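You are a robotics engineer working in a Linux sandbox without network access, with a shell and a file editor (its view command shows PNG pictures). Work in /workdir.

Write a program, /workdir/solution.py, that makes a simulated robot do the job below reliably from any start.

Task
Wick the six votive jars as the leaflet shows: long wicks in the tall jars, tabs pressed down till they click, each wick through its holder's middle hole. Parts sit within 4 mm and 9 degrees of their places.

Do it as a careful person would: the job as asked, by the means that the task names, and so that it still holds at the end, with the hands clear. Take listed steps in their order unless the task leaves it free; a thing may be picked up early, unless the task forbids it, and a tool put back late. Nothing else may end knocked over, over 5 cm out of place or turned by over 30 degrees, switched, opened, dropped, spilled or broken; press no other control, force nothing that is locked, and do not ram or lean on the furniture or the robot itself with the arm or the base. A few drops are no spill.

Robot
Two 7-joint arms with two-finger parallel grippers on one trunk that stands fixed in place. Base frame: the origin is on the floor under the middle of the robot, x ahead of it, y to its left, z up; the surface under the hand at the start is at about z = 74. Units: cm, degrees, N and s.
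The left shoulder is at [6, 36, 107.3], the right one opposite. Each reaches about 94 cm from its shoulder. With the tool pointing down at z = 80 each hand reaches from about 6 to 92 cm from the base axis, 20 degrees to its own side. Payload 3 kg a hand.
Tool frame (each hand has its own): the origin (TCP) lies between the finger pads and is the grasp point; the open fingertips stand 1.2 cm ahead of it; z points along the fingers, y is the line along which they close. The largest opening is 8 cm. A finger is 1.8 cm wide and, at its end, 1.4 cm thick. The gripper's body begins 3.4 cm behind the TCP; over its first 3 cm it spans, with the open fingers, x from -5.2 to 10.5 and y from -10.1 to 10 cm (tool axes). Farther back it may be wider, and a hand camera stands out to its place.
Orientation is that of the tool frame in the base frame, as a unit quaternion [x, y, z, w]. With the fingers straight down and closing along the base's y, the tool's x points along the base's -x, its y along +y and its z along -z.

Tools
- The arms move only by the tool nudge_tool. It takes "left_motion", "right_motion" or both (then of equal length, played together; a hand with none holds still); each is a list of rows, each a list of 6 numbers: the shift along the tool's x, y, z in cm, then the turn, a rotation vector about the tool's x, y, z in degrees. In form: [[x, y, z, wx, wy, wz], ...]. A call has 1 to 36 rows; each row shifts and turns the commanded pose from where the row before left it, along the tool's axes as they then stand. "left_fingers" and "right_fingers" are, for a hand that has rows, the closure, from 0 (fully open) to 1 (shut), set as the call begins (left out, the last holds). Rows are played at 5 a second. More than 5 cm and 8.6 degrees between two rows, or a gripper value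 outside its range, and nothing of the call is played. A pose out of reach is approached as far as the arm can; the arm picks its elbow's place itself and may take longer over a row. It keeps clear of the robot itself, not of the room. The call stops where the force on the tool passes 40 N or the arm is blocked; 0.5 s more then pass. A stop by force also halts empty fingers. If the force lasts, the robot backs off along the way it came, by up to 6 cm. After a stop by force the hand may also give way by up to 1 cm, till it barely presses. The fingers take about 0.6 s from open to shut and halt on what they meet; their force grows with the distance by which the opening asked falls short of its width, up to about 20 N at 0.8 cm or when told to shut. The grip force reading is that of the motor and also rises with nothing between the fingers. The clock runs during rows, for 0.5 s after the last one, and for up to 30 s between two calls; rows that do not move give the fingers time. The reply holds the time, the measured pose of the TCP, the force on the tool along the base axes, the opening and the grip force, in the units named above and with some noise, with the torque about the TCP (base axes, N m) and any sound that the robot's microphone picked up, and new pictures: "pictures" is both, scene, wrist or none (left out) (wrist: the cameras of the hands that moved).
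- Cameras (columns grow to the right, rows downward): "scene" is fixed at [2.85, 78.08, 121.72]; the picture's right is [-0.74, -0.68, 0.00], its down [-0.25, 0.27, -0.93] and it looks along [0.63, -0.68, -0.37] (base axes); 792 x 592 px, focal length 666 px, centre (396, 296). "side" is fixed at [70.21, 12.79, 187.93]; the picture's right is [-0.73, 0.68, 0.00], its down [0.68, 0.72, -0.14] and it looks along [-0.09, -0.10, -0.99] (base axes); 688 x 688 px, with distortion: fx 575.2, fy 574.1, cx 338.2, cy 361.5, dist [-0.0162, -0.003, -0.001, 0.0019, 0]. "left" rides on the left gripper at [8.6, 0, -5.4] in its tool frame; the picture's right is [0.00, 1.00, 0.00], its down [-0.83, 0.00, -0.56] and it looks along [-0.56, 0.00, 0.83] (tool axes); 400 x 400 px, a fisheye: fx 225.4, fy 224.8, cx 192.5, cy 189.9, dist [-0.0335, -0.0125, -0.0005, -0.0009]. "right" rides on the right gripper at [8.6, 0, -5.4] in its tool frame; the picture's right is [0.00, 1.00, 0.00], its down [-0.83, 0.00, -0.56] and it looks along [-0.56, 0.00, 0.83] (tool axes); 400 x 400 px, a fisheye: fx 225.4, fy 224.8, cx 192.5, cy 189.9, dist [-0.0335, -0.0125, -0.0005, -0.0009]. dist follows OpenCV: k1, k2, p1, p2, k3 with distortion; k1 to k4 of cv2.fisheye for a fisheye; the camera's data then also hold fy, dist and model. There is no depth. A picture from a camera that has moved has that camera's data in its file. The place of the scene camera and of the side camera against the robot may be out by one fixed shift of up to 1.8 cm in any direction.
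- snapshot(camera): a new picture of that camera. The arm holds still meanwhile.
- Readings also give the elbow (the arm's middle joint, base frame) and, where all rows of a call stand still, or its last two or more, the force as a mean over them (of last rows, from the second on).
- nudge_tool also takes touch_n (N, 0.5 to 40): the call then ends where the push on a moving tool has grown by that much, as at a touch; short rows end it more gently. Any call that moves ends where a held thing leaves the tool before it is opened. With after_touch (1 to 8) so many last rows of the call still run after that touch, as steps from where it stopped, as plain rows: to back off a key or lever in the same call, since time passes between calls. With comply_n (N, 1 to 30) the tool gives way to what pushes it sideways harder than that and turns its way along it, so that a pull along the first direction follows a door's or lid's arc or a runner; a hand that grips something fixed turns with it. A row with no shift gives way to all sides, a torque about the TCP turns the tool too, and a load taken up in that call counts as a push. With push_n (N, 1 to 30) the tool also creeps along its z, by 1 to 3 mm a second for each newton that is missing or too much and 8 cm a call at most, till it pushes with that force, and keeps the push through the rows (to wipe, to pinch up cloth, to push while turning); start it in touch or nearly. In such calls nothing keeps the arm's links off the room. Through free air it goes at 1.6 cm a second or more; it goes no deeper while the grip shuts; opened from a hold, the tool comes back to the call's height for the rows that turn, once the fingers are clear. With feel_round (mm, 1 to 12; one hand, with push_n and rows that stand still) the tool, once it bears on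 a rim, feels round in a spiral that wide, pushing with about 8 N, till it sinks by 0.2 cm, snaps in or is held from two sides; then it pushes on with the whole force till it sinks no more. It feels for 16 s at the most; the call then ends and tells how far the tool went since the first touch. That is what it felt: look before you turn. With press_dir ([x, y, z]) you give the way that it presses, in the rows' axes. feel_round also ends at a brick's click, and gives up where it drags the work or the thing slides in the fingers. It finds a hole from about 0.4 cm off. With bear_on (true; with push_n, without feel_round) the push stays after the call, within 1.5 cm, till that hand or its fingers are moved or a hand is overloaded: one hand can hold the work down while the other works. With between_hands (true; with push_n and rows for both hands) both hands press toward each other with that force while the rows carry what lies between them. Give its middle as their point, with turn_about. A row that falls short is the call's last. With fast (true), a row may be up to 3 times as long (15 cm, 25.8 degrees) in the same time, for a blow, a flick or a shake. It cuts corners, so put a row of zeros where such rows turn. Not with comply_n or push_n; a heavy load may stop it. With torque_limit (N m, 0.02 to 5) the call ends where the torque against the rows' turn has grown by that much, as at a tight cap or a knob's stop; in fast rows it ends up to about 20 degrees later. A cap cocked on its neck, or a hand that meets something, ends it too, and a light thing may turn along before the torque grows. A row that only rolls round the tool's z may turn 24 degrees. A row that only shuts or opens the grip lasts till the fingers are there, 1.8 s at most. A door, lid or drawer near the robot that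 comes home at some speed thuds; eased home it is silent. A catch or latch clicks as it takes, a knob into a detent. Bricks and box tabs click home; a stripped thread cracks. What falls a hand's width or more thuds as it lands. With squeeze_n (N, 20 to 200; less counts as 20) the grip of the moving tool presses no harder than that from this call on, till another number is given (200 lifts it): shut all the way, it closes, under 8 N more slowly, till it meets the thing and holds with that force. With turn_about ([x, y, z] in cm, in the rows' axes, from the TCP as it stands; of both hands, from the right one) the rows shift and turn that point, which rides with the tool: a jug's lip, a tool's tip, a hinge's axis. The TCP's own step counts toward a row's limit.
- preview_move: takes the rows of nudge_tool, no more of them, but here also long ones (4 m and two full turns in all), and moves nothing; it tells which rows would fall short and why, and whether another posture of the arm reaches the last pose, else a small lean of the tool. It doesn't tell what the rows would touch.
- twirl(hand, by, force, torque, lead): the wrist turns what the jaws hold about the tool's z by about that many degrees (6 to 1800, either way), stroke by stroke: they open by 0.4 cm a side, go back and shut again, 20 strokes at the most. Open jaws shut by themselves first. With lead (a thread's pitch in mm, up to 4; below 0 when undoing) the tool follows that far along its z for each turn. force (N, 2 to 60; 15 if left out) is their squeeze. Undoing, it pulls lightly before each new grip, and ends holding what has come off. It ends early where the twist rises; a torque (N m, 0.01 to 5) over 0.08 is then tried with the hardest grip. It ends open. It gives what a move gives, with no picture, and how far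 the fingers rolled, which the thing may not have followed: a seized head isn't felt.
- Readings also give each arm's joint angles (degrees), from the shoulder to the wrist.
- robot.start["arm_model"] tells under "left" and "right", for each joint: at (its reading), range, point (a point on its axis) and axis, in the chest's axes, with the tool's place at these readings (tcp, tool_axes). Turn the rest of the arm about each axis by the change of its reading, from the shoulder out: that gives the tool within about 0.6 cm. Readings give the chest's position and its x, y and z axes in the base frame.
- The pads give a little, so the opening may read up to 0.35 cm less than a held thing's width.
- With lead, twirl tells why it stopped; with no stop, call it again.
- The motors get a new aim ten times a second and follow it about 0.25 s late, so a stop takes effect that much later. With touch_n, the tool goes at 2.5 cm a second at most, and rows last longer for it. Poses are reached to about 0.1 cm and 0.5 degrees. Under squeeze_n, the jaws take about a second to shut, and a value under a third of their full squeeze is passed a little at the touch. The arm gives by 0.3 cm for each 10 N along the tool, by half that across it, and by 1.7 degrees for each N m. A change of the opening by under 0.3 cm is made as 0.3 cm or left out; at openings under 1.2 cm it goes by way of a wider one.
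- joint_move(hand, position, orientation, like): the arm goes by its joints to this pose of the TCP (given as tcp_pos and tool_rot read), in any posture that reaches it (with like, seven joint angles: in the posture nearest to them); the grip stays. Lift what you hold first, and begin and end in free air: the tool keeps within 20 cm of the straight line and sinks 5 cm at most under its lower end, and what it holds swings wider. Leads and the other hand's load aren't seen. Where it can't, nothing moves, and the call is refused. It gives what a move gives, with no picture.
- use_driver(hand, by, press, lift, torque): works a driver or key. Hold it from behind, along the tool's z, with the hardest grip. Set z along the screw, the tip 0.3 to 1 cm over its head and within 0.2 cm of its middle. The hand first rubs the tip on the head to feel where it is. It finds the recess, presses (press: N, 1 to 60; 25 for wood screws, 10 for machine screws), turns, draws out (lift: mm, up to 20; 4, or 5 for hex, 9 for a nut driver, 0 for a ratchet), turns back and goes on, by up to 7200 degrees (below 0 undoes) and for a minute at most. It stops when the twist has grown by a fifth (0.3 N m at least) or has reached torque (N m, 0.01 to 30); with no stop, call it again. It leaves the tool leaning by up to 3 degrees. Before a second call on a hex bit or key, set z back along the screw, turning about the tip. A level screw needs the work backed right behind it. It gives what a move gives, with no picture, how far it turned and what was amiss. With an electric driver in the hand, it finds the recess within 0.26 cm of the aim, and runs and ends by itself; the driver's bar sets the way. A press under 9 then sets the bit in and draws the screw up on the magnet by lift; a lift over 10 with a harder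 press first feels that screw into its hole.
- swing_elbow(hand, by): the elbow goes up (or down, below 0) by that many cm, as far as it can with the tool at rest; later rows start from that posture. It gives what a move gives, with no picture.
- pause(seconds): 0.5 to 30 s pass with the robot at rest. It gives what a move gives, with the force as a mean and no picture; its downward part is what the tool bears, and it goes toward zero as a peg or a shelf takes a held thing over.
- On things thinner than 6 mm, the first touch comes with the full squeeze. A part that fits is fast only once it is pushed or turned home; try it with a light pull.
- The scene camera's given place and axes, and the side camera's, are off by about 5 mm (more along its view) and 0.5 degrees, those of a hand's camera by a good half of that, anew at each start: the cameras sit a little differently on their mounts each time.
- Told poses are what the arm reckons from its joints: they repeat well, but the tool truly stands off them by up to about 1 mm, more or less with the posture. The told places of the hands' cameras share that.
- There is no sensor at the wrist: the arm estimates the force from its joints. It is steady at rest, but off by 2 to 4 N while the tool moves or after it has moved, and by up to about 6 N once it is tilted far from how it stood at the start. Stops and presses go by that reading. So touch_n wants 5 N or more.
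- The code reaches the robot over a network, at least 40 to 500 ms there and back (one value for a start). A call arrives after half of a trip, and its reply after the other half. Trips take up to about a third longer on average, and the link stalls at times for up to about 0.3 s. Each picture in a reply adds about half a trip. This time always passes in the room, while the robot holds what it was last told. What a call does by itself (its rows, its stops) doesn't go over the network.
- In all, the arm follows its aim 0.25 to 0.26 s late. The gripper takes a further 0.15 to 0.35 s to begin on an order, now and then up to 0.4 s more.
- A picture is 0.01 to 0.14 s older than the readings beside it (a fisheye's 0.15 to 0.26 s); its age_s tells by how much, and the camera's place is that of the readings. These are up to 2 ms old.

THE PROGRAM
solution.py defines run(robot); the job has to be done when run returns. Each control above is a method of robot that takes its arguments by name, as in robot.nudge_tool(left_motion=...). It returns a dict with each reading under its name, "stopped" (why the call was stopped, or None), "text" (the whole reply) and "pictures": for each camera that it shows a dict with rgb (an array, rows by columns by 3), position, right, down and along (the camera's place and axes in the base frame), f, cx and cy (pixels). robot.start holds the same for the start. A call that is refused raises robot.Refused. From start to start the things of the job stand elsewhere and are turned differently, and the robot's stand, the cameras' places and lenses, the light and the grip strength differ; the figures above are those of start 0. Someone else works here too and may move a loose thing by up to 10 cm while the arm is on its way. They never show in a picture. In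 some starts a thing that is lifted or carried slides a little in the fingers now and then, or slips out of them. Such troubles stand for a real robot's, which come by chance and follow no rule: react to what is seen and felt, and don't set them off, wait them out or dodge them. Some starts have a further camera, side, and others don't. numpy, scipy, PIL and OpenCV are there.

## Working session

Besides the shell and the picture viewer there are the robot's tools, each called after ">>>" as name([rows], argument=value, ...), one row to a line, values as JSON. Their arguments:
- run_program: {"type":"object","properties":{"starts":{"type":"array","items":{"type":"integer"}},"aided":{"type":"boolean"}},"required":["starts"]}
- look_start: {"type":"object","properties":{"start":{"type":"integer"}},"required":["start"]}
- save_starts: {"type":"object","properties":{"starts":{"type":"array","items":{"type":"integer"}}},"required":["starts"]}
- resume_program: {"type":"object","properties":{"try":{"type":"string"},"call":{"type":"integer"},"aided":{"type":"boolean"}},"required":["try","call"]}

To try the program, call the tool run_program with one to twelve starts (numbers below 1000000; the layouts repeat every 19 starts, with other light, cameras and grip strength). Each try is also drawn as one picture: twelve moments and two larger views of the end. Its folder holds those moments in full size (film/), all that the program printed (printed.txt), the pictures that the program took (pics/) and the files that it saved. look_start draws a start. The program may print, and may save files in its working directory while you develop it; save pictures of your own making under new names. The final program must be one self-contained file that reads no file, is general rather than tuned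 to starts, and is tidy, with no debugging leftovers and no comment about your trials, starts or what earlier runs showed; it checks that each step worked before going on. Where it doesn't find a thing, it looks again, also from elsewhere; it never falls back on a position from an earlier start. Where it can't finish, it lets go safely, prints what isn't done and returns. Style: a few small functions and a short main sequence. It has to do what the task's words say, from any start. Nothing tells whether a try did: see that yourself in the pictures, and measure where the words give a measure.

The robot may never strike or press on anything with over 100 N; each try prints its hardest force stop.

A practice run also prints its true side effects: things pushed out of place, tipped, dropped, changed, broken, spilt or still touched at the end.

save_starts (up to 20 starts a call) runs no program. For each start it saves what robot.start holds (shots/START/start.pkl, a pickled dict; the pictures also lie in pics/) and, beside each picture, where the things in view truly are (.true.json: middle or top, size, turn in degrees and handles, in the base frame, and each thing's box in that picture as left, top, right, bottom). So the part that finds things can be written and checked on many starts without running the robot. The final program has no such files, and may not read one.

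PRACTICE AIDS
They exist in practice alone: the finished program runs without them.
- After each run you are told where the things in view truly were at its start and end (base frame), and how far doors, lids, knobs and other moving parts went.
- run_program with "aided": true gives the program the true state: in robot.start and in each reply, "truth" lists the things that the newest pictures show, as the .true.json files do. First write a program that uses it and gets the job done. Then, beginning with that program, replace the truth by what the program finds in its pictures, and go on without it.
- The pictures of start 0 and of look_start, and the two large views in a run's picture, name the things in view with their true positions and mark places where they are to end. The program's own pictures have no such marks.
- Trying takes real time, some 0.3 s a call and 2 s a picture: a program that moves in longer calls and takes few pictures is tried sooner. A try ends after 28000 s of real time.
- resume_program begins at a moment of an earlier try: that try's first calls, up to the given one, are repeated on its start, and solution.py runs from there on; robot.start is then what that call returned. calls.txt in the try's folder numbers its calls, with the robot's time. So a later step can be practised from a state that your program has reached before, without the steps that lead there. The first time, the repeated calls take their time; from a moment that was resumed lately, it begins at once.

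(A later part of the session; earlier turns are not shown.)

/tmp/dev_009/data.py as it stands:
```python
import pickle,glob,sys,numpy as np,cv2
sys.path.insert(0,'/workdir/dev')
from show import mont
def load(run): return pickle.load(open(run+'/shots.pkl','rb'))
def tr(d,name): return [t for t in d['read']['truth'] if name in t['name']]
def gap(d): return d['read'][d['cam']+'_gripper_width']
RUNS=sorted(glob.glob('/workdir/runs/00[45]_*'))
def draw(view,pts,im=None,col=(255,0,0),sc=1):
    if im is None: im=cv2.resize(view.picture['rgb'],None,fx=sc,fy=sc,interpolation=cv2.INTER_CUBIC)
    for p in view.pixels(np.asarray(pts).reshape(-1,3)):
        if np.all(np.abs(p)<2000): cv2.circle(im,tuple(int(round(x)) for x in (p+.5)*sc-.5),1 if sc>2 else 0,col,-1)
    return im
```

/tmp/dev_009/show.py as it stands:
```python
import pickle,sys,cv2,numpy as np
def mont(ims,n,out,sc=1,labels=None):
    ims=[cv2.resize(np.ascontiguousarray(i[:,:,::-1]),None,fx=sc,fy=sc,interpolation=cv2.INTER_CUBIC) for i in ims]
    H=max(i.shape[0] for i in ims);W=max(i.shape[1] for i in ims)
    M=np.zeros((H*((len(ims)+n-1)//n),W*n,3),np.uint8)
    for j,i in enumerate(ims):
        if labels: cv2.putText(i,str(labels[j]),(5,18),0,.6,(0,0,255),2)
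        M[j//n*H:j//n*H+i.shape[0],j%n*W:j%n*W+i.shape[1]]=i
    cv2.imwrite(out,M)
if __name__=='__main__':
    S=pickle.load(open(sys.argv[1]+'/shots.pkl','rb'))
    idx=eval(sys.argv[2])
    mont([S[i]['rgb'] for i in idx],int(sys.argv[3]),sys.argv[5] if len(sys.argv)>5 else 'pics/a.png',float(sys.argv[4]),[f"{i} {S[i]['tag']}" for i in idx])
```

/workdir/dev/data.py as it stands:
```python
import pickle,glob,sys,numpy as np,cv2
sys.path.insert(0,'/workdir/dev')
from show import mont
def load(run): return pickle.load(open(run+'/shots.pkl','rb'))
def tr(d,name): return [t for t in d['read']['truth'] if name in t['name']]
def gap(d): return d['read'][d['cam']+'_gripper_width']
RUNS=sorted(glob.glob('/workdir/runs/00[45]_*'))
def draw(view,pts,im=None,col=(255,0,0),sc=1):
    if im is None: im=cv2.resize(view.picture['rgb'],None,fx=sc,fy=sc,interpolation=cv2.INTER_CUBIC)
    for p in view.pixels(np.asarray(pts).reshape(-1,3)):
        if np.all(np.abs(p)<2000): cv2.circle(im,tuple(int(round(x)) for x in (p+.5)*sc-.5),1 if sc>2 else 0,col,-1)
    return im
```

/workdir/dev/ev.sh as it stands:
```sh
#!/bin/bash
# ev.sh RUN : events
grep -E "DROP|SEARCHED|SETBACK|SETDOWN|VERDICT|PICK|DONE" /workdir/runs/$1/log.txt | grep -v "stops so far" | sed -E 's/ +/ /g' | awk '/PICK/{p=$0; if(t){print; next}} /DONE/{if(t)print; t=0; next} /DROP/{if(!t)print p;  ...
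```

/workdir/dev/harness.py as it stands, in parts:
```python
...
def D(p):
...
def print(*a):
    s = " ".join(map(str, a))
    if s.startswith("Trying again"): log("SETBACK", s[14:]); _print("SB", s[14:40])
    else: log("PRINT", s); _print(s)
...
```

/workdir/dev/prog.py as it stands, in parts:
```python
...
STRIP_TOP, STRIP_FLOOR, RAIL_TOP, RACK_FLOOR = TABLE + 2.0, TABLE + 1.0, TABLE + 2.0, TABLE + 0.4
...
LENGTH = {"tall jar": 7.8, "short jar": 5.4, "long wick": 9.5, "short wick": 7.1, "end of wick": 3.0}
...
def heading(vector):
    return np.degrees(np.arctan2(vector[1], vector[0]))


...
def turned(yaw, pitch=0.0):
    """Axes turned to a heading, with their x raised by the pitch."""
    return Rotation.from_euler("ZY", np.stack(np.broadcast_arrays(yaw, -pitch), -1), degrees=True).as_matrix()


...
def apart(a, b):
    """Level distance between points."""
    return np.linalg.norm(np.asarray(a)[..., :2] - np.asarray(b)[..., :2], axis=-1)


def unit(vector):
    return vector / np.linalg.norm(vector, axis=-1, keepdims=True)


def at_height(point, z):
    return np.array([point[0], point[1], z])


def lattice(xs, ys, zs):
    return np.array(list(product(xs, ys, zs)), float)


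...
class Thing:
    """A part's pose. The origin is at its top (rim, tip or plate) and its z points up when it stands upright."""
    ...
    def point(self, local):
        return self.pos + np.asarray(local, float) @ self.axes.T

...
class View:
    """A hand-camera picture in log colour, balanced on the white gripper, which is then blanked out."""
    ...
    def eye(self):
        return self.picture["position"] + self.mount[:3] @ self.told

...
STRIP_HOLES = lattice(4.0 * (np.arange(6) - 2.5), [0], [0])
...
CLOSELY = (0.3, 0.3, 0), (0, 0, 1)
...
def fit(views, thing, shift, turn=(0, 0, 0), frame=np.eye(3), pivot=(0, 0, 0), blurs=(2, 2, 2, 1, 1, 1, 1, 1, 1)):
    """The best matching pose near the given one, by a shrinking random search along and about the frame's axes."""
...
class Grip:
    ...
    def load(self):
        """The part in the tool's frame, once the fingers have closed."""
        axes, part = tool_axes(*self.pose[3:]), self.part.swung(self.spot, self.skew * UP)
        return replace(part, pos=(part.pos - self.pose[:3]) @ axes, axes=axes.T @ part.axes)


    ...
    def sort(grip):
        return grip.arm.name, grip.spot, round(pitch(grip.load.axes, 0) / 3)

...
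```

```bash
cd /workdir && for s in 33 41; do echo == $s; bash dev/ev.sh 012_start$s 190 | tail -42 | sed -E 's/SETBACK the fingers didn.t get hold of a/NOHOLD/'; done
```

```text
== 33
 336.0 #174 PICK right <long wick [74.21 -5.42 79.75] y0 l0 s0.68 | err [-0.09 0.08 0.05]> (0, 0, -0.7) [74.21 -5.42 84.3 30. 0. ] gap 2.41 skew 0 cost 0.4
353.9 #183 slip
 418.5 #196 SEARCHED <long wick [78.42 -5.52 75.81] y0 l110 s0.66 | err [-0.18 -0.02 0.11] tilt110>
 418.5 #205 PICK right <long wick [78.42 -5.52 75.81] y0 l110 s0.66 | err [-0.18 -0.02 0.11] tilt110> (0, 0, -3.5) [ 79.65 -5.54 76.53 -29.68 10. ] gap 3.47 skew -30 cost 14.1
 442.7 #211 SETDOWN <long wick [66. 0. 74.42] y45 l94 s0.00 | err [-11.7 -1.7 -5.28] tilt0> 45
 470.4 #224 PICK left <long wick [66.06 0.17 74.42] y45 l94 s0.64 | err [0.16 0.17 0.02] tilt94> (0, 0, -5) [ 65.98 0.08 75.43 -135.31 20. ] gap 2.41 skew 0 cost 9.3
 487.8 #231 SETDOWN <long wick [62. 38. 78.75] y0 l0 s0.00 | err [15.5 24.6 -1.75]> 60
 510.4 #242 SETBACK a long wick isn't where it was let go.
 569.9 #255 SEARCHED <long wick [61.93 37.77 78.75] y0 l0 s0.63 | err [0.03 0.07 0.05]>
 569.9 #256 PICK left <long wick [61.93 37.77 78.75] y0 l0 s0.63 | err [0.03 0.07 0.05]> (0, 0, -0.7) [61.93 37.77 83.3 0. 0. ] gap 2.41 skew 0 cost 0.0
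 594.3 #269 DONE press_wick
 787.1 #338 SEARCHED nothing
 880.4 #358 SEARCHED nothing
 969.3 #378 SEARCHED nothing
1062.3 #399 SEARCHED nothing
1135.0 #419 SEARCHED nothing
1200.4 #437 SEARCHED <short wick [80.75 23.21 74.51] y-87 l94 s0.50>
1200.4 #438 PICK left <holder [52.15 -1.45 76.45] y163 l0 s0.00 | err [-0.05 0.05 -0.05] dy0> (0, 0, -0.1) [ 52.15 -1.45 77.7 -16.98 0. ] gap 2.6 skew 0 cost 0.4
1217.1 #446 slip
1283.1 #459 SEARCHED <holder [52.54 -0.47 76.46] y-21 l0 s0.83 | err [ 0.14 0.03 -0.04] dy0>
1283.1 #460 PICK left <holder [50.9 -5.56 76.45] y163 l0 s0.00 | err [-0. 0.04 -0.05] dy0> (0, 0, -0.1) [ 50.9 -5.56 77.7 -16.98 0. ] gap 2.6 skew 0 cost 0.4
1316.0 #478 DONE thread_holder
1419.6 #542 SETDOWN <holder [66. 0. 74.46] y45 l0 s0.00 | err [12.6 -2.6 -2.04] dy62> -45
1447.0 #555 PICK right <holder [66.08 0.19 74.46] y45 l0 s0.79 | err [ 0.08 0.09 -0.04] dy0> (0, 0, -0.1) [66.08 0.19 75.71 45.47 0. ] gap 2.6 skew 0 cost 0.5
1483.0 #574 DONE thread_holder
1532.2 #587 VERDICT [('small wick holder', [53.4, 2.6, 76.5], np.float64(11.05), -17.0, 0)]
1532.2 #587 PRINT VERDICT 1 bad; calls 587 clock 1532
== 41
1060.6 #402 PICK right <holder [64.17 -1.94 75.34] y17 l12 s0.78 | err [ 0.07 -0.04 -0.06] dy1 tilt12> (0, 0, 0.1) [ 64.28 -1.91 76.78 -72.99 0. ] gap 7.35 skew 0 cost 6.4
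1076.1 #409 NOHOLD holder.
1144.7 #422 SEARCHED <holder [64.19 -1.85 75.37] y-163 l12 s0.78 | err [ 0.09 -0.05 -0.03] dy0 tilt12>
1158.6 #426 PICK left <holder [64.19 -1.85 75.37] y-163 l12 s0.78 | err [ 0.09 -0.05 -0.03] dy0 tilt12> (0, 0, 0.1) [ 64.3 -1.82 76.8 -72.62 0. ] gap 7.35 skew 0 cost 3.9
1177.8 #434 NOHOLD holder.
1241.4 #447 SEARCHED <holder [64.09 -1.8 75.37] y-161 l12 s0.77 | err [-0.01 0. -0.03] dy1 tilt12>
1241.4 #448 PICK left <holder [64.09 -1.8 75.37] y-161 l12 s0.77 | err [-0.01 0. -0.03] dy1 tilt12> (0, 0, 0.1) [ 64.2 -1.77 76.81 -71.5 0. ] gap 7.35 skew 0 cost 5.0
1256.8 #455 NOHOLD holder.
1319.4 #468 SEARCHED <holder [64.07 -1.79 75.42] y-160 l12 s0.77 | err [-0.03 0.01 0.02] dy0 tilt12>
1333.8 #472 PICK right <holder [64.07 -1.79 75.42] y-160 l12 s0.77 | err [-0.03 0.01 0.02] dy0 tilt12> (0, 0, -0.1) [64.14 -1.77 76.66 20.02 0. ] gap 2.6 skew 0 cost 6.2
1351.7 #479 NOHOLD holder.
1414.1 #492 SEARCHED <holder [64.18 -1.8 75.37] y-160 l12 s0.79 | err [ 0.08 0. -0.03] dy0 tilt12>
1414.1 #493 PICK right <holder [64.18 -1.8 75.37] y-160 l12 s0.79 | err [ 0.08 0. -0.03] dy0 tilt12> (0, 0, -0.1) [ 64.25 -1.79 76.62 200.01 0. ] gap 2.6 skew 0 cost 7.8
1437.7 #500 NOHOLD holder.
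1507.7 #514 SEARCHED <holder [64.18 -1.8 75.41] y20 l12 s0.79 | err [ 0.08 -0. 0.01] dy0 tilt12>
1507.7 #515 PICK right <holder [64.18 -1.8 75.41] y20 l12 s0.79 | err [ 0.08 -0. 0.01] dy0 tilt12> (0, 0, -0.1) [64.25 -1.79 76.65 20.29 0. ] gap 2.6 skew 0 cost 7.6
1522.4 #521 NOHOLD holder.
1586.6 #534 SEARCHED <holder [64.16 -1.8 75.4 ] y-160 l12 s0.79 | err [ 0.06 -0. 0. ] dy0 tilt12>
1586.6 #535 PICK right <holder [64.16 -1.8 75.4 ] y-160 l12 s0.79 | err [ 0.06 -0. 0. ] dy0 tilt12> (0, 0, -0.1) [ 64.23 -1.78 76.64 200.13 0. ] gap 2.6 skew 0 cost 9.6
1611.1 #541 NOHOLD holder.
1682.2 #555 SEARCHED <holder [64.16 -1.79 75.39] y-160 l12 s0.79 | err [ 0.06 0.01 -0.01] dy-0 tilt12>
1697.0 #559 PICK left <holder [64.16 -1.79 75.39] y-160 l12 s0.79 | err [ 0.06 0.01 -0.01] dy-0 tilt12> (0, 0, -0.1) [ 64.06 -1.84 76.77 -160.03 -10. ] gap 2.6 skew 0 cost 3.3
1715.0 #566 NOHOLD holder.
1784.1 #579 SEARCHED <holder [64.05 -1.81 75.41] y20 l12 s0.77 | err [-0.05 -0.01 0.01] dy0 tilt12>
1784.1 #580 PICK left <holder [64.05 -1.81 75.41] y20 l12 s0.77 | err [-0.05 -0.01 0.01] dy0 tilt12> (2, 0, -0.1) [ 65.96 -1.11 76.23 -134.79 0. ] gap 4.02 skew 25 cost 3.3
1796.2 #586 SETDOWN <holder [70. -4. 74.46] y45 l0 s0.00 | err [ 5.2 -1.6 -1.04] dy0 tilt14> -135
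1809.5 #597 PICK left <holder [70.2 -3.81 74.46] y45 l0 s0.81 | err [-0. -0.01 -0.04] dy0> (0, 0, -0.1) [70.2 -3.81 75.71 45.45 0. ] gap 2.6 skew 0 cost 0.9
1845.5 #615 DONE thread_holder
1915.9 #651 SETBACK the arm didn't get there.
1915.9 #651 SETDOWN <holder [70. -4. 74.46] y45 l0 s0.00 | err [12.1 -3.2 -2.04] dy35> 45
1957.6 #668 PICK left <holder [70.01 -4.04 74.46] y45 l0 s0.68 | err [ 0.11 -0.04 -0.04] dy-0> (0, 0, -0.1) [70.01 -4.04 75.71 44.78 0. ] gap 2.6 skew 0 cost 0.9
1988.2 #685 DONE thread_holder
1997.7 #688 PICK right <holder [ 61.6 -22.07 76.45] y-169 l0 s0.00 | err [-0. -0.07 -0.05] dy1> (0, 0, -0.1) [ 61.6 -22.07 77.7 10.7 0. ] gap 2.6 skew 0 cost 0.3
2013.1 #696 slip
2086.0 #709 SEARCHED <holder [63.32 -9.01 75.68] y4 l0 s0.81 | err [ 0.12 -0.01 -0.02] dy0>
2100.9 #714 PICK left <holder [57.61 -0.94 76.45] y-169 l0 s0.00 | err [-0.29 -0.14 -0.05] dy1> (0, 0, -0.1) [57.61 -0.94 77.7 10.7 0. ] gap 2.6 skew 0 cost 3.4
2135.4 #732 DONE thread_holder
2160.8 #743 SETDOWN <holder [70. -4. 74.46] y45 l0 s0.00 | err [ 6.8 5. -1.24] dy42> -135
2179.5 #754 PICK left <holder [69.92 -4.13 74.46] y45 l0 s0.81 | err [ 0.02 -0.03 -0.04] dy1> (0, 0, -0.1) [69.92 -4.13 75.71 44.55 0. ] gap 2.6 skew 0 cost 0.9
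2216.8 #773 DONE thread_holder
2237.5 #780 VERDICT []
2237.5 #780 PRINT VERDICT 0 bad; calls 780 clock 2238
```

```bash
cd /workdir && sq(){ grep -v "stops so far" | sed -E 's/ +/ /g; s/<holder //g; s/ \| err/ e/g' | cut -c1-${1:-170}; }; echo 32; awk '/#43[0-9] |#44[0-9] |#45[0-9] |#46[0-8] /' runs/012_start32/log.txt | sq 200 | head -30; echo; grep -E "slipped|SEARCHED|DROP" runs/012_start32/log.txt | sq 130;  awk '/#73[0-9] |#74[0-9] |#75[0-9] /' runs/012_start32/log.txt | sq 190 | head -24
```

```text
32
1038.6 #430 shot 97 left [ 82.22 18.97 94.56 77.89 -10. ] assemble/advance/recover/search/examine/look_at/looks_from
1045.2 #432 shot 98 left [ 79.4 20.25 94.21 -12.11 2. ] assemble/advance/recover/search/examine/look_at/looks_from
1051.6 #434 shot 99 left [ 82.5 20.27 94.56 -102.11 -10. ] assemble/advance/recover/search/examine/look_at/looks_from
1051.6 #434 likeliest
1051.6 #434 SEARCHED nothing
1051.6 #435 PICK left [ 62.08 -13.68 76.45] y-167 l0 s0.00 e [ 0.08 0.12 -0.05] dy1> (0, 0, -0.1) [ 62.08 -13.68 77.7 12.52 0. ] gap 2.6 skew 0 cost 0.7
1062.0 #437 shot 100 left [ 62.08 -13.68 83.52 12.52 0. ] assemble/advance/pick
1062.0 #437 confirm [ 62.08 -13.68 76.45] y-167 l0 s0.00 e [ 0.08 0.12 -0.05] dy1> -> [ 62.18 -13.83 76.45] y-168 l0 s0.78 e [ 0.18 -0.03 -0.05] dy0>
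1065.6 #440 lower left -0.04 [0.4 0.5 3.9] 
1067.4 #441 got 1.36 [ 62.17 -13.76 76.45] y-168 l0 s0.78 e [ 0.17 0.04 -0.05] dy0>
1074.8 #444 shot 101 left [ 71.68 27.01 86.28 -83.57 0.02] assemble/advance/thread_holder/looks_from
1077.3 #446 shot 102 left [ 64.73 26.2 86.27 -83.57 0.02] assemble/advance/thread_holder/looks_from
1077.3 #446 load [64.99 26.25 84.93] y96 l0 s0.78 e [-0.01 -0.15 0.03] dy0> -> [64.99 26.25 84.93] y96 l0 s0.78 e [-0.01 -0.15 0.03] dy0>
1077.3 #446 confirm <short wick [68.2 26.64 79.25] y0 l0 s0.46> -> <short wick [68.19 26.66 79.25] y0 l0 s0.48>
1081.6 #450 lower left 2.97 [0.8 1.8 3.6] [68.23 26.69 83.02] y96 l0 s0.78 e [ 0.03 -0.11 0.02] dy0>
1084.7 #453 shot 103 left [ 71.67 27.03 86.26 -83.57 0.02] assemble/advance/thread_holder/looks_from
1087.0 #455 shot 104 left [ 64.72 26.22 86.26 -83.57 0.02] assemble/advance/thread_holder/looks_from
1087.0 #455 load [64.65 26.23 85.04] y97 l1 s0.78 e [-0.05 -0.07 0.04] dy-0> -> [64.65 26.23 85.04] y97 l1 s0.78 e [-0.05 -0.07 0.04] dy-0>
1087.0 #455 confirm <short wick [68.19 26.66 79.25] y0 l0 s0.48> -> <short wick [68.19 26.59 79.25] y0 l0 s0.49>
1091.3 #459 lower left 3.11 [0. 1.3 3.1] [68.27 26.39 83.16] y97 l0 s0.78 e [-0.03 -0.11 -0.04] dy-0>
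1094.2 #462 shot 105 left [ 71.67 26.97 86.26 -83.57 0.02] assemble/advance/thread_holder/looks_from
1096.5 #464 shot 106 left [ 64.72 26.15 86.26 -83.57 0.02] assemble/advance/thread_holder/looks_from
1096.5 #464 load [64.69 26.19 84.99] y96 l0 s0.78 e [-0.01 -0.11 -0.01] dy0> -> [64.69 26.19 84.99] y96 l0 s0.78 e [-0.01 -0.11 -0.01] dy0>
1096.5 #464 confirm <short wick [68.19 26.59 79.25] y0 l0 s0.49> -> <short wick [68.18 26.62 79.25] y0 l0 s0.52>
1100.9 #468 lower left 3.16 [-1.2 1.7 3.9] [68.2 26.97 83.21] y97 l0 s0.78 e [-0. -0.13 0.01] dy0>
1100.9 #468 SETBACK a holder didn't go over its wick.
1100.9 #468 SETDOWN [68. 42. 74.46] y0 l0 s0.00 e [-0.2 14.9 -8.74] dy83> 0

 146.9 #56 DROP
 146.9 #56 SETBACK a part slipped out of the fingers.
 200.7 #69 SEARCHED <tall jar [60.19 24.33 80.1 ] y1 l0 s0.46 e [-0.01 -0.07 0. ]>
 286.5 #126 DROP
 286.5 #126 SETBACK a part slipped out of the fingers.
 342.1 #139 SEARCHED <short jar [72.26 37.32 76.7 ] y-0 l0 s0.75 e [0.16 0.02 0. ]>
 446.8 #202 DROP
 446.8 #202 SETBACK a part slipped out of the fingers.
 510.4 #215 SEARCHED <long wick [72.54 -1.51 78.75] y-0 l0 s0.61 e [0.04 0.09 0.05]>
 857.6 #386 DROP
 857.6 #386 SETBACK a part slipped out of the fingers.
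 928.6 #399 SEARCHED [63.46 3.99 74.46] y-8 l0 s0.79 e [ 0.16 -0.01 -0.04] dy-0>
 958.9 #414 SETBACK a part slipped out of the fingers.
1051.6 #434 SEARCHED nothing
1492.1 #690 SEARCHED [63.39 4.12 74.46] y172 l0 s0.78 e [ 0.09 0.12 -0.04] dy0>
1699.5 #767 SEARCHED [66.67 21.89 76.66] y4 l0 s0.69 e [ 0.07 -0.01 -0.04] dy-1>
1582.6 #733 PICK right [ 63.94 -22.07 76.45] y-167 l0 s0.00 e [ 0.14 0.13 -0.05] dy1> (0, 0, -0.1) [ 63.93 -22.08 77.99 12.52 30. ] gap 2.6 skew 0 cost 2.2
1592.3 #735 shot 166 right [ 63.93 -22.08 84.42 12.52 30. ] assemble/advance/pick
1592.3 #735 confirm [ 63.94 -22.07 76.45] y-167 l0 s0.00 e [ 0.14 0.13 -0.05] dy1> -> [ 63.88 -22.13 76.45] y-168 l0 s0.80 e [ 0.08 0.07 -0.05] dy0>
1596.2 #738 lower left 0.01 [-2.4 1.5 0.6] 
1598.0 #739 got 1.29 [ 63.87 -22.09 76.45] y-168 l0 s0.80 e [ 0.07 0.01 -0.05] dy-1>
1605.7 #742 shot 167 right [65.62 16.2 88.97 96.81 30.16] assemble/advance/thread_holder/looks_from
1607.8 #744 shot 168 right [62.14 15.79 88.97 96.81 30.16] assemble/advance/thread_holder/looks_from
1607.8 #744 load [62. 15.87 87.44] y-83 l0 s0.80 e [0. 0.07 0.04] dy-0> -> [62. 15.87 87.44] y-83 l0 s0.80 e [0. 0.07 0.04] dy-0>
1607.8 #744 confirm <long wick [69.09 16.62 80.45] y-0 l0 s0.00 e [-0.21 0.12 -0.05]> -> <long wick [69.32 16.63 80.45] y-0 l0 s0.43 e [ 0.02 0.13 -0.05]>
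1613.0 #747 lower left 0.07 [-2.2 -1.4 0.8] [69.34 16.67 82.52] y-83 l0 s0.80 e [0.04 0.07 0.02] dy-0>
1618.2 #751 shot 169 right [69.34 16.66 89.04 96.97 30.1 ] assemble/advance/thread_holder/release
1618.2 #751 confirm [69.32 16.63 82.45] y97 l0 s0.00 e [ 0.02 0.13 -0.05] dy-0> -> [69.32 16.73 82.45] y97 l0 s0.68 e [ 0.02 0.23 -0.05] dy-0>
1618.2 #751 DONE thread_holder
1618.2 #751 SEARCH holder [70. 10.5 0. ] [([66.6, 21.9, 76.7], -175.0, 0)]
1642.2 #757 shot 170 left [ 68.79 10.98 95.83 -21.72 -18. ] assemble/advance/search_table/<genexpr>/search/look_at/looks_from
1647.4 #759 shot 171 left [ 68.97 17.56 94.19 -81.72 0. ] assemble/advance/search_table/<genexpr>/search/look_at/looks_from
```

```bash
cd /workdir && sq(){ grep -v "stops so far" | sed -E 's/ +/ /g; s/<holder //g; s/ \| err/ e/g' | cut -c1-${1:-170}; }; echo 33; awk '/#29[0-9] |#30[0-9] |#31[0-9] |#32[0-2] /' runs/012_start33/log.txt | grep -v shot | sq 170 | head -14; grep -E "stock" -A20 runs/012_start33/log.txt | grep wick | sq 100; echo 41;  awk '/#40[2-9] |#47[2-9] |#55[9] |#56[0-6] |#63[5-9] |#64[0-9] |#65[01] /' runs/012_start41/log.txt | grep -v -E "shot|SEARCH" | sq 170 | head -30
```

```text
33
 637.3 #290 confirm <short wick [72.44 -9.04 78.55] y0 l0 s0.64> -> <short wick [72.57 -8.98 78.55] y0 l0 s0.72>
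 640.7 #293 lower left 0.0 [-0.1 0.1 -1.4] 
 642.5 #294 got 0.14 <short wick [72.62 -9.06 78.55] y0 l0 s0.72>
 650.6 #297 load <short wick [46.76 23.41 85.89] y30 l0 s0.72> -> <short wick [46.76 23.41 85.89] y30 l0 s0.72>
 650.6 #297 confirm <short jar [46.74 23.46 77.7 ] y0 l0 s0.67 e [0.04 0.06 0. ]> -> <short jar [46.63 23.41 77.7 ] y0 l0 s0.66 e [-0.07 0.01 0. ]>
 654.6 #300 !! ['heard: snap'] stopped in row 7 (right hand): the force on the tool changed by as much as was asked; the 
 654.6 #300 lower left 0.07 [-0.8 -0.5 -2.8] <short wick [46.71 23.41 79.32] y30 l0 s0.72>
 656.2 #301 DONE press_wick
 656.2 #302 PICK right <short wick [ 70.71 -12.69 78.55] y0 l0 s0.62> (0, 0, -0.7) [ 70.58 -12.73 82.04 15. 10. ] gap 2.41 skew 0 cost 0.7
 664.5 #305 confirm <short wick [ 70.71 -12.69 78.55] y0 l0 s0.62> -> <short wick [ 70.98 -12.55 78.55] y0 l0 s0.65>
 668.2 #308 lower left -0.03 [ 0.1 0.4 -0.8] 
 670.0 #309 got 0.14 <short wick [ 71.01 -12.65 78.55] y0 l0 s0.65>
 676.7 #312 load <short wick [56.73 23.2 85.96] y30 l0 s0.65> -> <short wick [56.73 23.2 85.96] y30 l0 s0.65>
 676.7 #312 confirm <short jar [56.66 23.28 77.7 ] y0 l0 s0.71 e [0.06 0.08 0. ]> -> <short jar [56.53 23.28 77.7 ] y0 l0 s0.65 e [-0.07 0.08 0. ]>
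 <short wick [ 70.71 -12.69 78.55] y0 l0 s0.62> 
 <short wick [72.44 -9.04 78.55] y0 l0 s0.64> 
 <long wick [74.21 -5.42 79.75] y0 l0 s0.68 e [-0.09 0.08 0.05]> 
 <long wick [75.99 -1.85 79.75] y0 l0 s0.69 e [-0.01 0.05 0.05]> 
 <long wick [77.69 1.75 79.75] y0 l0 s0.59 e [-0.11 0.05 0.05]> 
41
1060.6 #402 PICK right [64.17 -1.94 75.34] y17 l12 s0.78 e [ 0.07 -0.04 -0.06] dy1 tilt12> (0, 0, 0.1) [ 64.28 -1.91 76.78 -72.99 0. ] gap 7.35 skew 0 cost 6.4
1068.0 #404 confirm [64.17 -1.94 75.34] y17 l12 s0.78 e [ 0.07 -0.04 -0.06] dy1 tilt12> -> [64.17 -1.96 75.34] y17 l12 s0.82 e [ 0.07 -0.06 -0.06] dy1 tilt12>
1071.8 #407 lower left 0.13 [-0.7 1.3 3.5] 
1076.1 #409 miss right [ 64.28 -1.91 76.78 -72.99 0. ] the fingers didn't get hold of a holder
1076.1 #409 SETBACK the fingers didn't get hold of a holder.
1333.8 #472 PICK right [64.07 -1.79 75.42] y-160 l12 s0.77 e [-0.03 0.01 0.02] dy0 tilt12> (0, 0, -0.1) [64.14 -1.77 76.66 20.02 0. ] gap 2.6 skew 0 cost 6.2
1346.3 #475 confirm [64.07 -1.79 75.42] y-160 l12 s0.77 e [-0.03 0.01 0.02] dy0 tilt12> -> [64.13 -1.81 75.42] y-160 l12 s0.80 e [ 0.03 -0.01 0.02] dy-0 tilt12>
1351.7 #479 lower left 0.56 [-0.5 1.3 -0.3] 
1351.7 #479 miss right [64.14 -1.77 76.66 20.02 0. ] the fingers didn't get hold of a holder
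1351.7 #479 SETBACK the fingers didn't get hold of a holder.
1697.0 #559 PICK left [64.16 -1.79 75.39] y-160 l12 s0.79 e [ 0.06 0.01 -0.01] dy-0 tilt12> (0, 0, -0.1) [ 64.06 -1.84 76.77 -160.03 -10. ] gap 2.6 skew 0 cost 3.3
1709.7 #562 confirm [64.16 -1.79 75.39] y-160 l12 s0.79 e [ 0.06 0.01 -0.01] dy-0 tilt12> -> [64.02 -1.81 75.39] y-160 l12 s0.82 e [-0.08 -0.01 -0.01] dy-0 tilt12>
1715.0 #566 lower left 0.57 [ 0.4 -0.7 1.4] 
1715.0 #566 miss left [ 64.06 -1.84 76.77 -160.03 -10. ] the fingers didn't get hold of a holder
1715.0 #566 SETBACK the fingers didn't get hold of a holder.
1886.9 #637 PICK right [ 60.8 -17.84 76.45] y-169 l0 s0.00 e [-0.1 -0.14 -0.05] dy2> (0, 0, -0.1) [ 60.8 -17.84 77.7 10.7 0. ] gap 2.6 skew 0 cost 0.5
1896.5 #639 confirm [ 60.8 -17.84 76.45] y-169 l0 s0.00 e [-0.1 -0.14 -0.05] dy2> -> [ 60.99 -17.79 76.45] y-170 l0 s0.81 e [ 0.09 -0.09 -0.05] dy1>
1900.3 #642 lower left -0.03 [-0.2 1.2 0.1] 
1902.2 #643 got 1.37 [ 61. -17.88 76.45] y-170 l0 s0.81 e [ 0.1 0.02 -0.05] dy1>
1907.3 #645 !! ['right hand out of reach, approached as far as the arm can: row 16 (row 16: joint 1 at its end (1 is at the shoulder); short by 1.5 cm and 1.0 degrees)'] 
1907.3 #645 miss right [57.33 14.14 86.27 -8.85 0.02] the arm was stopped on its way
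1910.9 #648 !! ['right hand out of reach, approached as far as the arm can: row 2 (row 2: joint 1 at its end (1 is at the shoulder); short by 2.3 cm and 0.0 degrees)'] 
1910.9 #648 miss right [57.85 17.6 86.27 -8.85 0.02] the arm was stopped on its way
1914.7 #650 load [55.78 3.79 85.03] y171 l0 s0.81 e [ 0.08 -0.01 0.03] dy0> -> [55.78 3.79 85.03] y171 l0 s0.81 e [ 0.08 -0.01 0.03] dy0>
1914.7 #650 confirm <short wick [56.8 10.68 79.25] y0 l0 s0.00> -> <short wick [56.8 10.73 79.25] y0 l0 s0.53>
1915.9 #651 !! ['right hand out of reach, approached as far as the arm can: row 2 (row 2: joint 1 at its end (1 is at the shoulder); short by 0.9 cm and 0.0 degrees)'] 
1915.9 #651 miss right [56.81 10.72 84.87 -8.85 0.02] the arm didn't get there
1915.9 #651 SETBACK the arm didn't get there.
1915.9 #651 SETDOWN [70. -4. 74.46] y45 l0 s0.00 e [12.1 -3.2 -2.04] dy35> 45
```

```bash
cd /workdir && grep -h JOINT runs/012_*/log.txt | cut -c1-250; cat > /tmp/v.py <<'E'
import sys,pickle; sys.path.insert(0,'dev')
from data import *
from prog import *
S=load('runs/012_start32'); print([(t['centre'],t['yaw'],t['tilt']) for t in S[101]['read']['truth'] if 'holder' in t['name']])
print([(d['tag'].split('/')[-3],d['aim'].round()) for d in S[91:97]])
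a=[cv2.resize(S[i]['rgb'][60:330,60:330,::-1],None,fx=2,fy=2,interpolation=cv2.INTER_CUBIC) for i in (92,93,101)]
S=load('runs/012_start33'); I=[i for i,d in enumerate(S) if d['tag'].startswith('take_stock/look_at')]; print(I)
b=[cv2.resize(S[i]['rgb'][40:310,60:330,::-1],None,fx=2,fy=2,interpolation=cv2.INTER_CUBIC) for i in I[:3]]
cv2.imwrite('/tmp/v.png',np.vstack([np.hstack(a),np.hstack(b)]))
print([ (v[1].round(1),round(heading(v[2][:,0]))) for d in S if d['scene'] for k,v in d['scene']['fixed'].items() if k=='strip'][:1])
S=load('runs/012_start41')
for d in S:
    if d['cam']=='right' and 380<d['call']<660: print(d['call'],np.round(d['read']['right_joint angles']).astype(int).tolist(),end=' ') if d['call']%3==0 else 0
E
python /tmp/v.py
```

```text
 732.3 #321 JOINT {'hand': 'left', 'position': [37.87, 62.02, 105.9], 'orientation': [0, 1, 0, 0], 'like': [0, 0, 0, 120, 0, 45, 0]} [-86.8, -31.8, 43.9, 143.1, 24.3, 63.5, -59.0]
1045.2 #396 JOINT {'hand': 'left', 'position': [37.87, 62.09, 106.05], 'orientation': [0, 1, 0, 0], 'like': [0, 0, 0, 120, 0, 45, 0]} [-149.1, 51.1, 119.6, 140.8, -44.0, 75.7, -3.3]
 638.1 #300 JOINT {'hand': 'left', 'position': [38.19, 62.08, 106.15], 'orientation': [0, 1, 0, 0], 'like': [0, 0, 0, 120, 0, 45, 0]} [99.2, 29.1, -141.1, 143.0, 20.2, 61.9, -55.5]
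2098.3 #713 JOINT {'hand': 'right', 'position': [37.92, -61.99, 105.96], 'orientation': [0, 1, 0, 0], 'like': [0, 0, 0, 120, 0, 45, 0]} [46.1, -75.6, -63.6, 138.2, -60.3, 95.8, 9.3]
[([78.1, 27.6, 80.1], -87.0, 0), ([63.3, 4.0, 74.5], -8.0, 0), ([68.9, 23.8, 79.9], -86.0, 50), ([71.9, 27.2, 84.9], -84.0, 0), ([62.9, -18.0, 76.5], 12.0, 0), ([63.8, -22.2, 76.5], 12.0, 0)]
[('search', array([ 71.,  26.,  95.,  -9., -30.])), ('search', array([ 66.,  33.,  94., -69.,   0.])), ('search', array([64., 21., 94., 51.,  0.])), ('examine', array([ 69.,  23.,  92.,  79., -10.])), ('examine', array([ 68.,  24.,  91., -11., -10.])), ('examine', array([  69.,   24.,   91., -101.,  -10.]))]
[12, 13, 14, 15, 16]
[(array([73.4, -7.2, 76. ]), 64)]
393 [43, 24, -8, 106, 4, 51, 62] 399 [33, 40, -3, 89, 2, 61, -1] 414 [44, 24, -8, 105, 4, 51, 63] 420 [34, 40, -4, 89, 3, 61, -2] 486 [36, 25, -12, 105, 6, 51, -69] 492 [54, 41, -30, 95, 38, 54, 66] 504 [44, 40, -19, 77, 11, 83, -6] 510 [41, 35, -11, 98, -5, 48, -85] 528 [39, 25, -15, 105, 8, 51, -70] 534 [56, 42, -32, 95, 39, 55, 65] 549 [40, 25, -16, 105, 9, 51, -71] 555 [58, 43, -35, 95, 41, 56, 64] 639 [148, -40, -129, 118, -46, 44, 37] 
```

View /tmp/v.png

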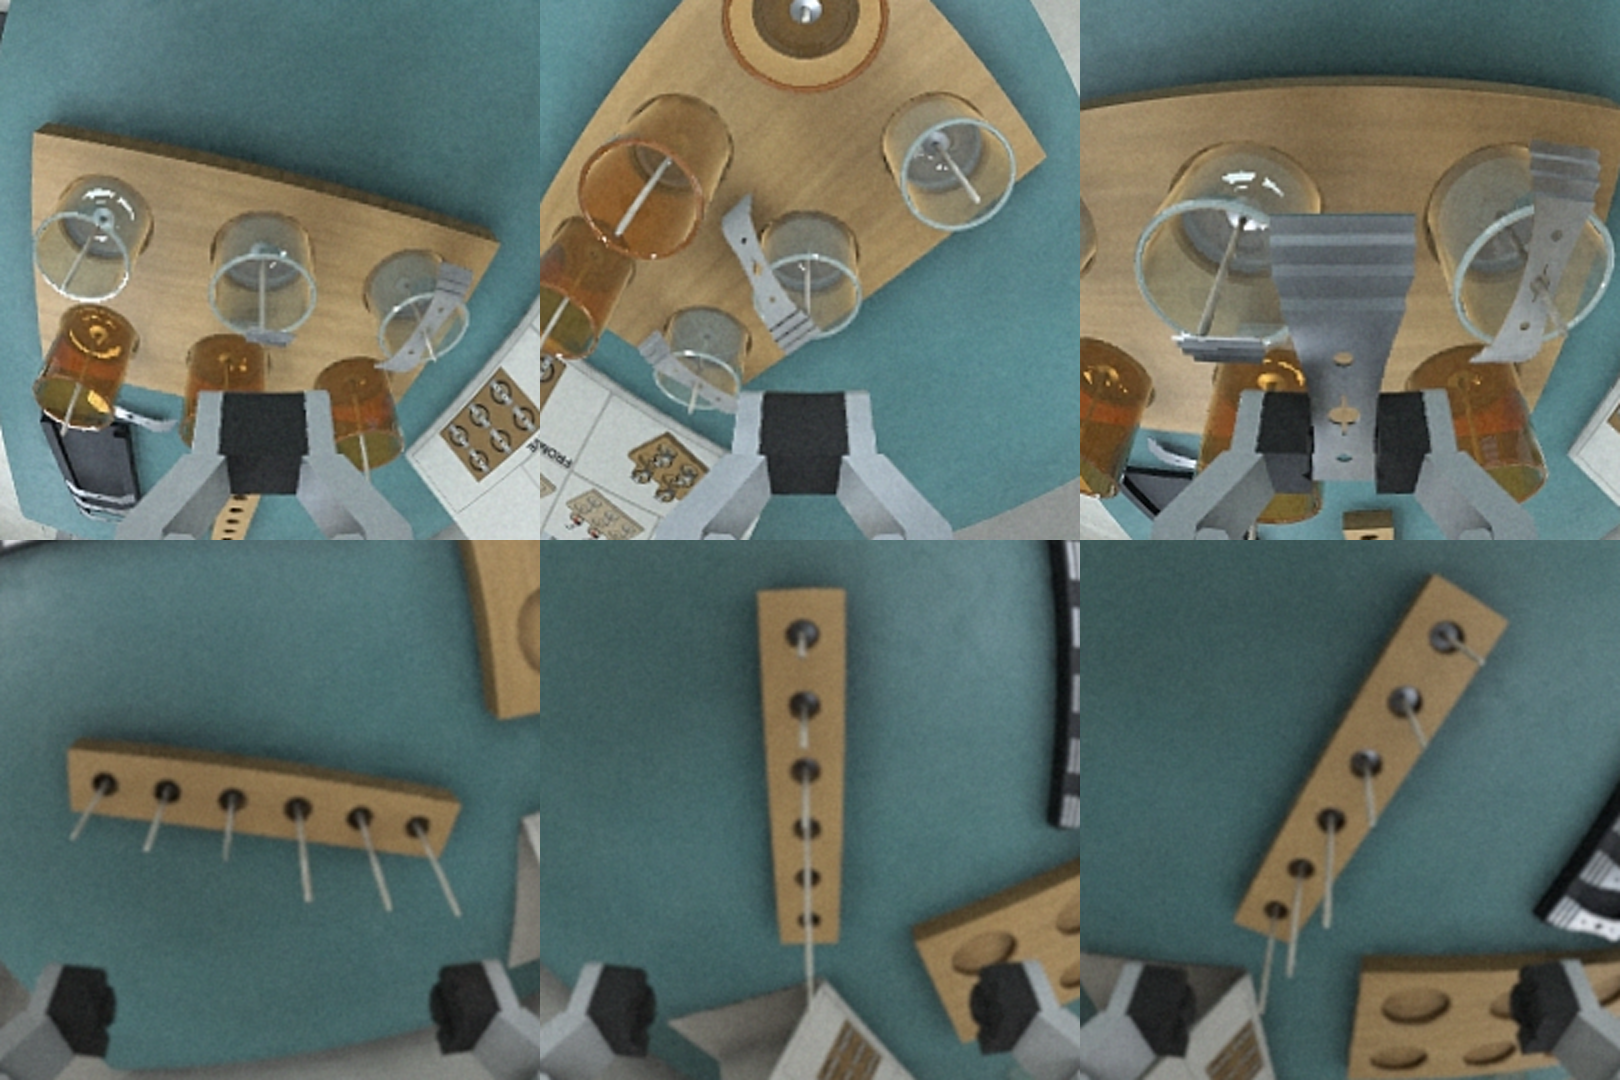

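```bash
cd /workdir && cat > /tmp/v.py <<'E'
import sys,pickle; sys.path.insert(0,'dev')
from data import *
from prog import *
np.set_printoptions(precision=2,suppress=True)
S=load('runs/012_start33'); sc=[d['scene'] for d in S if d['scene']][0]; strip=Thing(*sc['fixed']['strip'])
for I in ((12,13),(14,15,16)):
    V=[View(S[i],S[i]['mount'],S[i]['gap']) for i in I]; st=fit(V,strip,*CLOSELY); print(st.pos,st.score,S[I[0]]['mount'])
    for hole in st.point(STRIP_HOLES):
        o=[]
        for kind in ("long wick","short wick"):
            end=Thing("end of wick",at_height(hole,STRIP_FLOOR+LENGTH[kind]),np.eye(3)); s=fit(V,end,(0.1,0.1,0),blurs=(2,1,1)); o+=[round(s.score,2),round(apart(s.pos,hole),2)]
        print('  ',hole,*o)
print([(p[0],p[1]) for p in sc['parts'] if 'wick' in p[0]])
E
python /tmp/v.py; grep -E "stock" -A22 runs/012_start33/log.txt | grep -c wick; grep -A45 -m1 "#320 \|#321 " runs/012_start33/log.txt | grep -v "stops so" | sed -E 's/ +/ /g' | cut -c1-150 | head -24
```

```text
[73.37 -7.25 76.  ] 0.6907096968756782 [-0.16 -0.05  0.1   0.   -0.   -0.  ]
   [ 68.98 -16.23  76.  ] 0.31 0.43 0.61 0.11
   [ 70.74 -12.64  76.  ] 0.18 0.32 0.64 0.04
   [72.49 -9.04 76.  ] 0.33 0.36 0.58 0.07
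   [74.25 -5.45 76.  ] 0.65 0.04 0.63 0.04
   [76.01 -1.86 76.  ] 0.62 0.03 0.58 0.07
   [77.77  1.74 76.  ] 0.38 0.11 0.57 0.15
[73.37 -7.23 76.  ] 0.6954304730450666 [-0.16 -0.05  0.1   0.   -0.   -0.  ]
   [ 68.97 -16.21  76.  ] 0.13 0.24 0.43 0.1
   [ 70.73 -12.61  76.  ] 0.09 0.35 0.62 0.08
   [72.49 -9.02 76.  ] 0.06 0.33 0.64 0.05
   [74.25 -5.43 76.  ] 0.68 0.04 0.56 0.05
   [76.01 -1.84 76.  ] 0.69 0.02 0.57 0.04
   [77.78  1.75 76.  ] 0.59 0.08 0.55 0.04
[('short wick', array([ 70.71, -12.69,  82.1 ])), ('short wick', array([72.44, -9.04, 82.1 ])), ('long wick', array([77.69,  1.75, 84.5 ])), ('long wick', array([46.43, 13.56, 85.2 ]))]
5
 704.7 #321 shot 70 left [ 68.7 33.06 96.03 -2.68 -18. ] assemble/advance/search_table/<genexpr>/search/look_at/looks_from
 709.9 #323 shot 71 left [ 66.73 39.34 94.22 -62.68 0. ] assemble/advance/search_table/<genexpr>/search/look_at/looks_from
 718.0 #325 shot 72 left [66.15 26.99 93.97 57.32 0. ] assemble/advance/search_table/<genexpr>/search/look_at/looks_from
 718.0 #325 likeliest 
 <short wick [57.05 24.45 79.53] y166 l14 s0.57> 
 <short wick [57.2 22.49 78.22] y-84 l23 s0.54> 
 <short wick [69.29 22.96 80.84] y45 l24 s0.52>
 749.4 #327 shot 73 left [ 56.91 23.8 91.82 77.26 -10. ] assemble/advance/search_table/<genexpr>/search/examine/look_at/looks_from
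 755.8 #329 shot 74 left [ 56.4 24.6 91.03 -12.74 -10. ] assemble/advance/search_table/<genexpr>/search/examine/look_at/looks_from
 762.1 #331 shot 75 left [ 57.2 25.1 90.96 -102.74 -10. ] assemble/advance/search_table/<genexpr>/search/examine/look_at/looks_from
 762.1 #331 likeliest
 774.3 #334 shot 76 left [ 57.03 21.85 89.7 75.22 -10. ] assemble/advance/search_table/<genexpr>/search/examine/look_at/looks_from
 780.7 #336 shot 77 left [ 56.56 22.66 89.65 -14.78 -10. ] assemble/advance/search_table/<genexpr>/search/examine/look_at/looks_from
 787.1 #338 shot 78 left [ 57.37 23.14 89.65 -104.78 -10. ] assemble/advance/search_table/<genexpr>/search/examine/look_at/looks_from
 787.1 #338 likeliest 
 <short wick [57.56 23.74 77.99] y95 l156 s0.33>
 787.1 #338 SEARCHED nothing
 787.1 #338 SEARCH short wick [70. 10.5 0. ] []
 795.3 #341 shot 79 left [ 68.79 10.98 95.29 -21.72 -18. ] assemble/advance/search_table/<genexpr>/search/look_at/looks_from
 800.5 #343 shot 80 left [ 68.97 17.56 94.12 -81.72 0. ] assemble/advance/search_table/<genexpr>/search/look_at/looks_from
 808.7 #345 shot 81 left [64.4 6.08 93.97 38.28 0. ] assemble/advance/search_table/<genexpr>/search/look_at/looks_from
 808.7 #345 likeliest 
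 <short wick [54.85 2.11 77.01] y-35 l90 s0.48> 
 <short wick [57.84 2.05 78.02] y49 l16 s0.47> 
```

```bash
cd /workdir && cat > /tmp/v.py <<'E'
import sys,pickle; sys.path.insert(0,'dev')
from data import *
from prog import *
np.set_printoptions(precision=2,suppress=True,linewidth=200)
S=load('runs/012_start41'); last=None
for d in S:
    j=np.round(d['read']['right_joint angles']).astype(int).tolist()
    if 545<d['call']<720 and j!=last: print(d['call'],j,np.round(d['read']['right_tcp_pos']).astype(int)); last=j
R=[];W=[]
for r in sorted(glob.glob('runs/01[0-2]_*')):
    S=load(r)
    R.append([max(abs(d['read'][n+'_joint angles'][k]) for d in S) for n in('left','right') for k in (0,2)])
    I=[i for i,d in enumerate(S) if d['tag'].startswith('take_stock/look_at')]
    T=np.array(sorted((t['centre'] for t in S[I[0]]['read']['truth'] if 'long' in t['name']),key=lambda c:-c[1])); u=unit((T[-1]-T[0])*[1,1,0])
    V=[View(S[i],S[i]['mount'],S[i]['gap']) for i in I[:2]]
    st=fit(V,Thing('strip',at_height(T[0]+10*u,76),turned(heading(u))),*CLOSELY)
    W.append([[fit(V,Thing("end of wick",at_height(h,STRIP_FLOOR+LENGTH[k]),np.eye(3)),(0.1,0.1,0),blurs=(2,1,1)).score for h in st.point(STRIP_HOLES)] for k in("long wick","short wick")]+[[len(I)]*6])
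print(np.array(R).astype(int).T); W=np.array(W)
print('long at long',np.sort(W[:,0,:3].min(1))[:12]); print('long at short',np.sort(W[:,0,3:].max(1))[::-1][:12]); print('short at short',np.sort(W[:,1,3:].min(1))[:12]); print('margin',np.sort(W[:,0,:3].min(1)-W[:,0,3:].max(1))[:12],(W[:,2,0]>2).sum())
E
python /tmp/v.py
```

```text
547 [66, 28, -33, 104, 19, 53, 54] [58  2 94]
549 [40, 25, -16, 105, 9, 51, -71] [64 -9 94]
551 [43, 35, -13, 97, -3, 48, -86] [64 -2 88]
553 [50, 43, -25, 88, 19, 64, -11] [64 -2 87]
555 [58, 43, -35, 95, 41, 56, 64] [64 -1 87]
562 [29, -47, -60, 141, -41, 73, -6] [ 38 -62 106]
639 [148, -40, -129, 118, -46, 44, 37] [ 61 -18  84]
647 [163, -87, -93, 95, -87, 87, 87] [56  7 86]
650 [157, -84, -94, 102, -85, 85, 87] [56  4 86]
653 [160, -86, -102, 80, -84, 79, 13] [70 -4 81]
660 [160, -86, -102, 79, -83, 79, 14] [70 -4 81]
665 [50, -83, -63, 138, -64, 102, 12] [ 38 -62 106]
690 [124, -78, -99, 116, -83, 77, 48] [ 62 -22  84]
699 [153, -74, -92, 86, -64, 104, 34] [ 63 -10  95]
701 [144, -68, -93, 108, -70, 81, 105] [58 -5 94]
703 [132, -78, -88, 108, -78, 88, -24] [ 63 -16  94]
705 [146, -78, -95, 102, -86, 90, -47] [ 64 -10  89]
707 [148, -80, -96, 95, -74, 91, 37] [63 -9 87]
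709 [147, -59, -113, 105, -52, 58, 118] [63 -8 87]
717 [-15, -25, -23, 144, -11, 59, -30] [ 38 -62 106]
[[ 57  55  52  61  62  66  50  71  52  66  63  61 140  71  66  64  55  52 148 149  81  72 129  63  56  55 124  78  51  93 129  48  56  59  64  57]
 [ 50  48  43  37  67  44  48  92  33  51  48  68 143  64  53  48  40  30 142 150  54  48 142  46  37  40 136  74  33 132  70  31  43  40  41  32]
 [146  52  41  41  47  55  49  46  44  45  42  45  59 137  51  63  46  43 150 113 163 121  44 163  59  38  42  46  47 103  47  65 149  44  39 163]
 [118  48  31  38  39  53  40  39  38  46  41  38  48 140  61  42  39  35 138 127 121 145  50 119  43  32  43  39  34  72  46  46 120  49  36 128]]
long at long [0.39 0.39 0.46 0.46 0.52 0.56 0.57 0.58 0.58 0.58 0.58 0.58]
long at short [0.34 0.33 0.33 0.32 0.28 0.26 0.25 0.24 0.22 0.21 0.21 0.21]
short at short [0.5  0.53 0.54 0.57 0.58 0.59 0.6  0.61 0.63 0.63 0.63 0.63]
margin [0.05 0.07 0.18 0.3  0.3  0.31 0.32 0.34 0.34 0.36 0.36 0.37] 2
```

```bash
cd /workdir && cat > /tmp/v.py <<'E'
import sys,pickle; sys.path.insert(0,'dev')
from data import *
from prog import *
S=load('runs/012_start41'); D=[d for d in S if 695<d['call']<712]; rack=Thing(*D[0]['scene']['fixed']['rack']); print(rack.pos,rack.yaw,[d['call'] for d in D])
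ims=[]
for d in D[3:6]:
    v=View(d,d['mount'],d['gap']); im=cv2.resize(np.clip(d['rgb']*1.8,0,255).astype(np.uint8),None,fx=4,fy=4,interpolation=cv2.INTER_CUBIC)
    xs=np.arange(-13.2,13.3,1.1)
    draw(v,rack.point(lattice(xs,(-4.8,4.8),[0])),im,(255,0,0),4); draw(v,rack.point(lattice(xs,(-3.3,3.3),[0])),im,(0,255,0),4); draw(v,rack.point(lattice(xs,(-3.3,3.3),[-1.6])),im,(255,255,0),4)
    draw(v,rack.point(lattice((-13.2,13.2),np.arange(-4.8,4.9,.8),[-1.6])),im,(0,255,255),4)
    ims.append(im[300:1150,400:1150,::-1])
cv2.imwrite('/tmp/v.png',np.hstack(ims))
E
python /tmp/v.py
```

```text
[ 59.6030315  -11.50407169  76.        ] 100.70442367139154 [699, 701, 703, 705, 707, 709]
```

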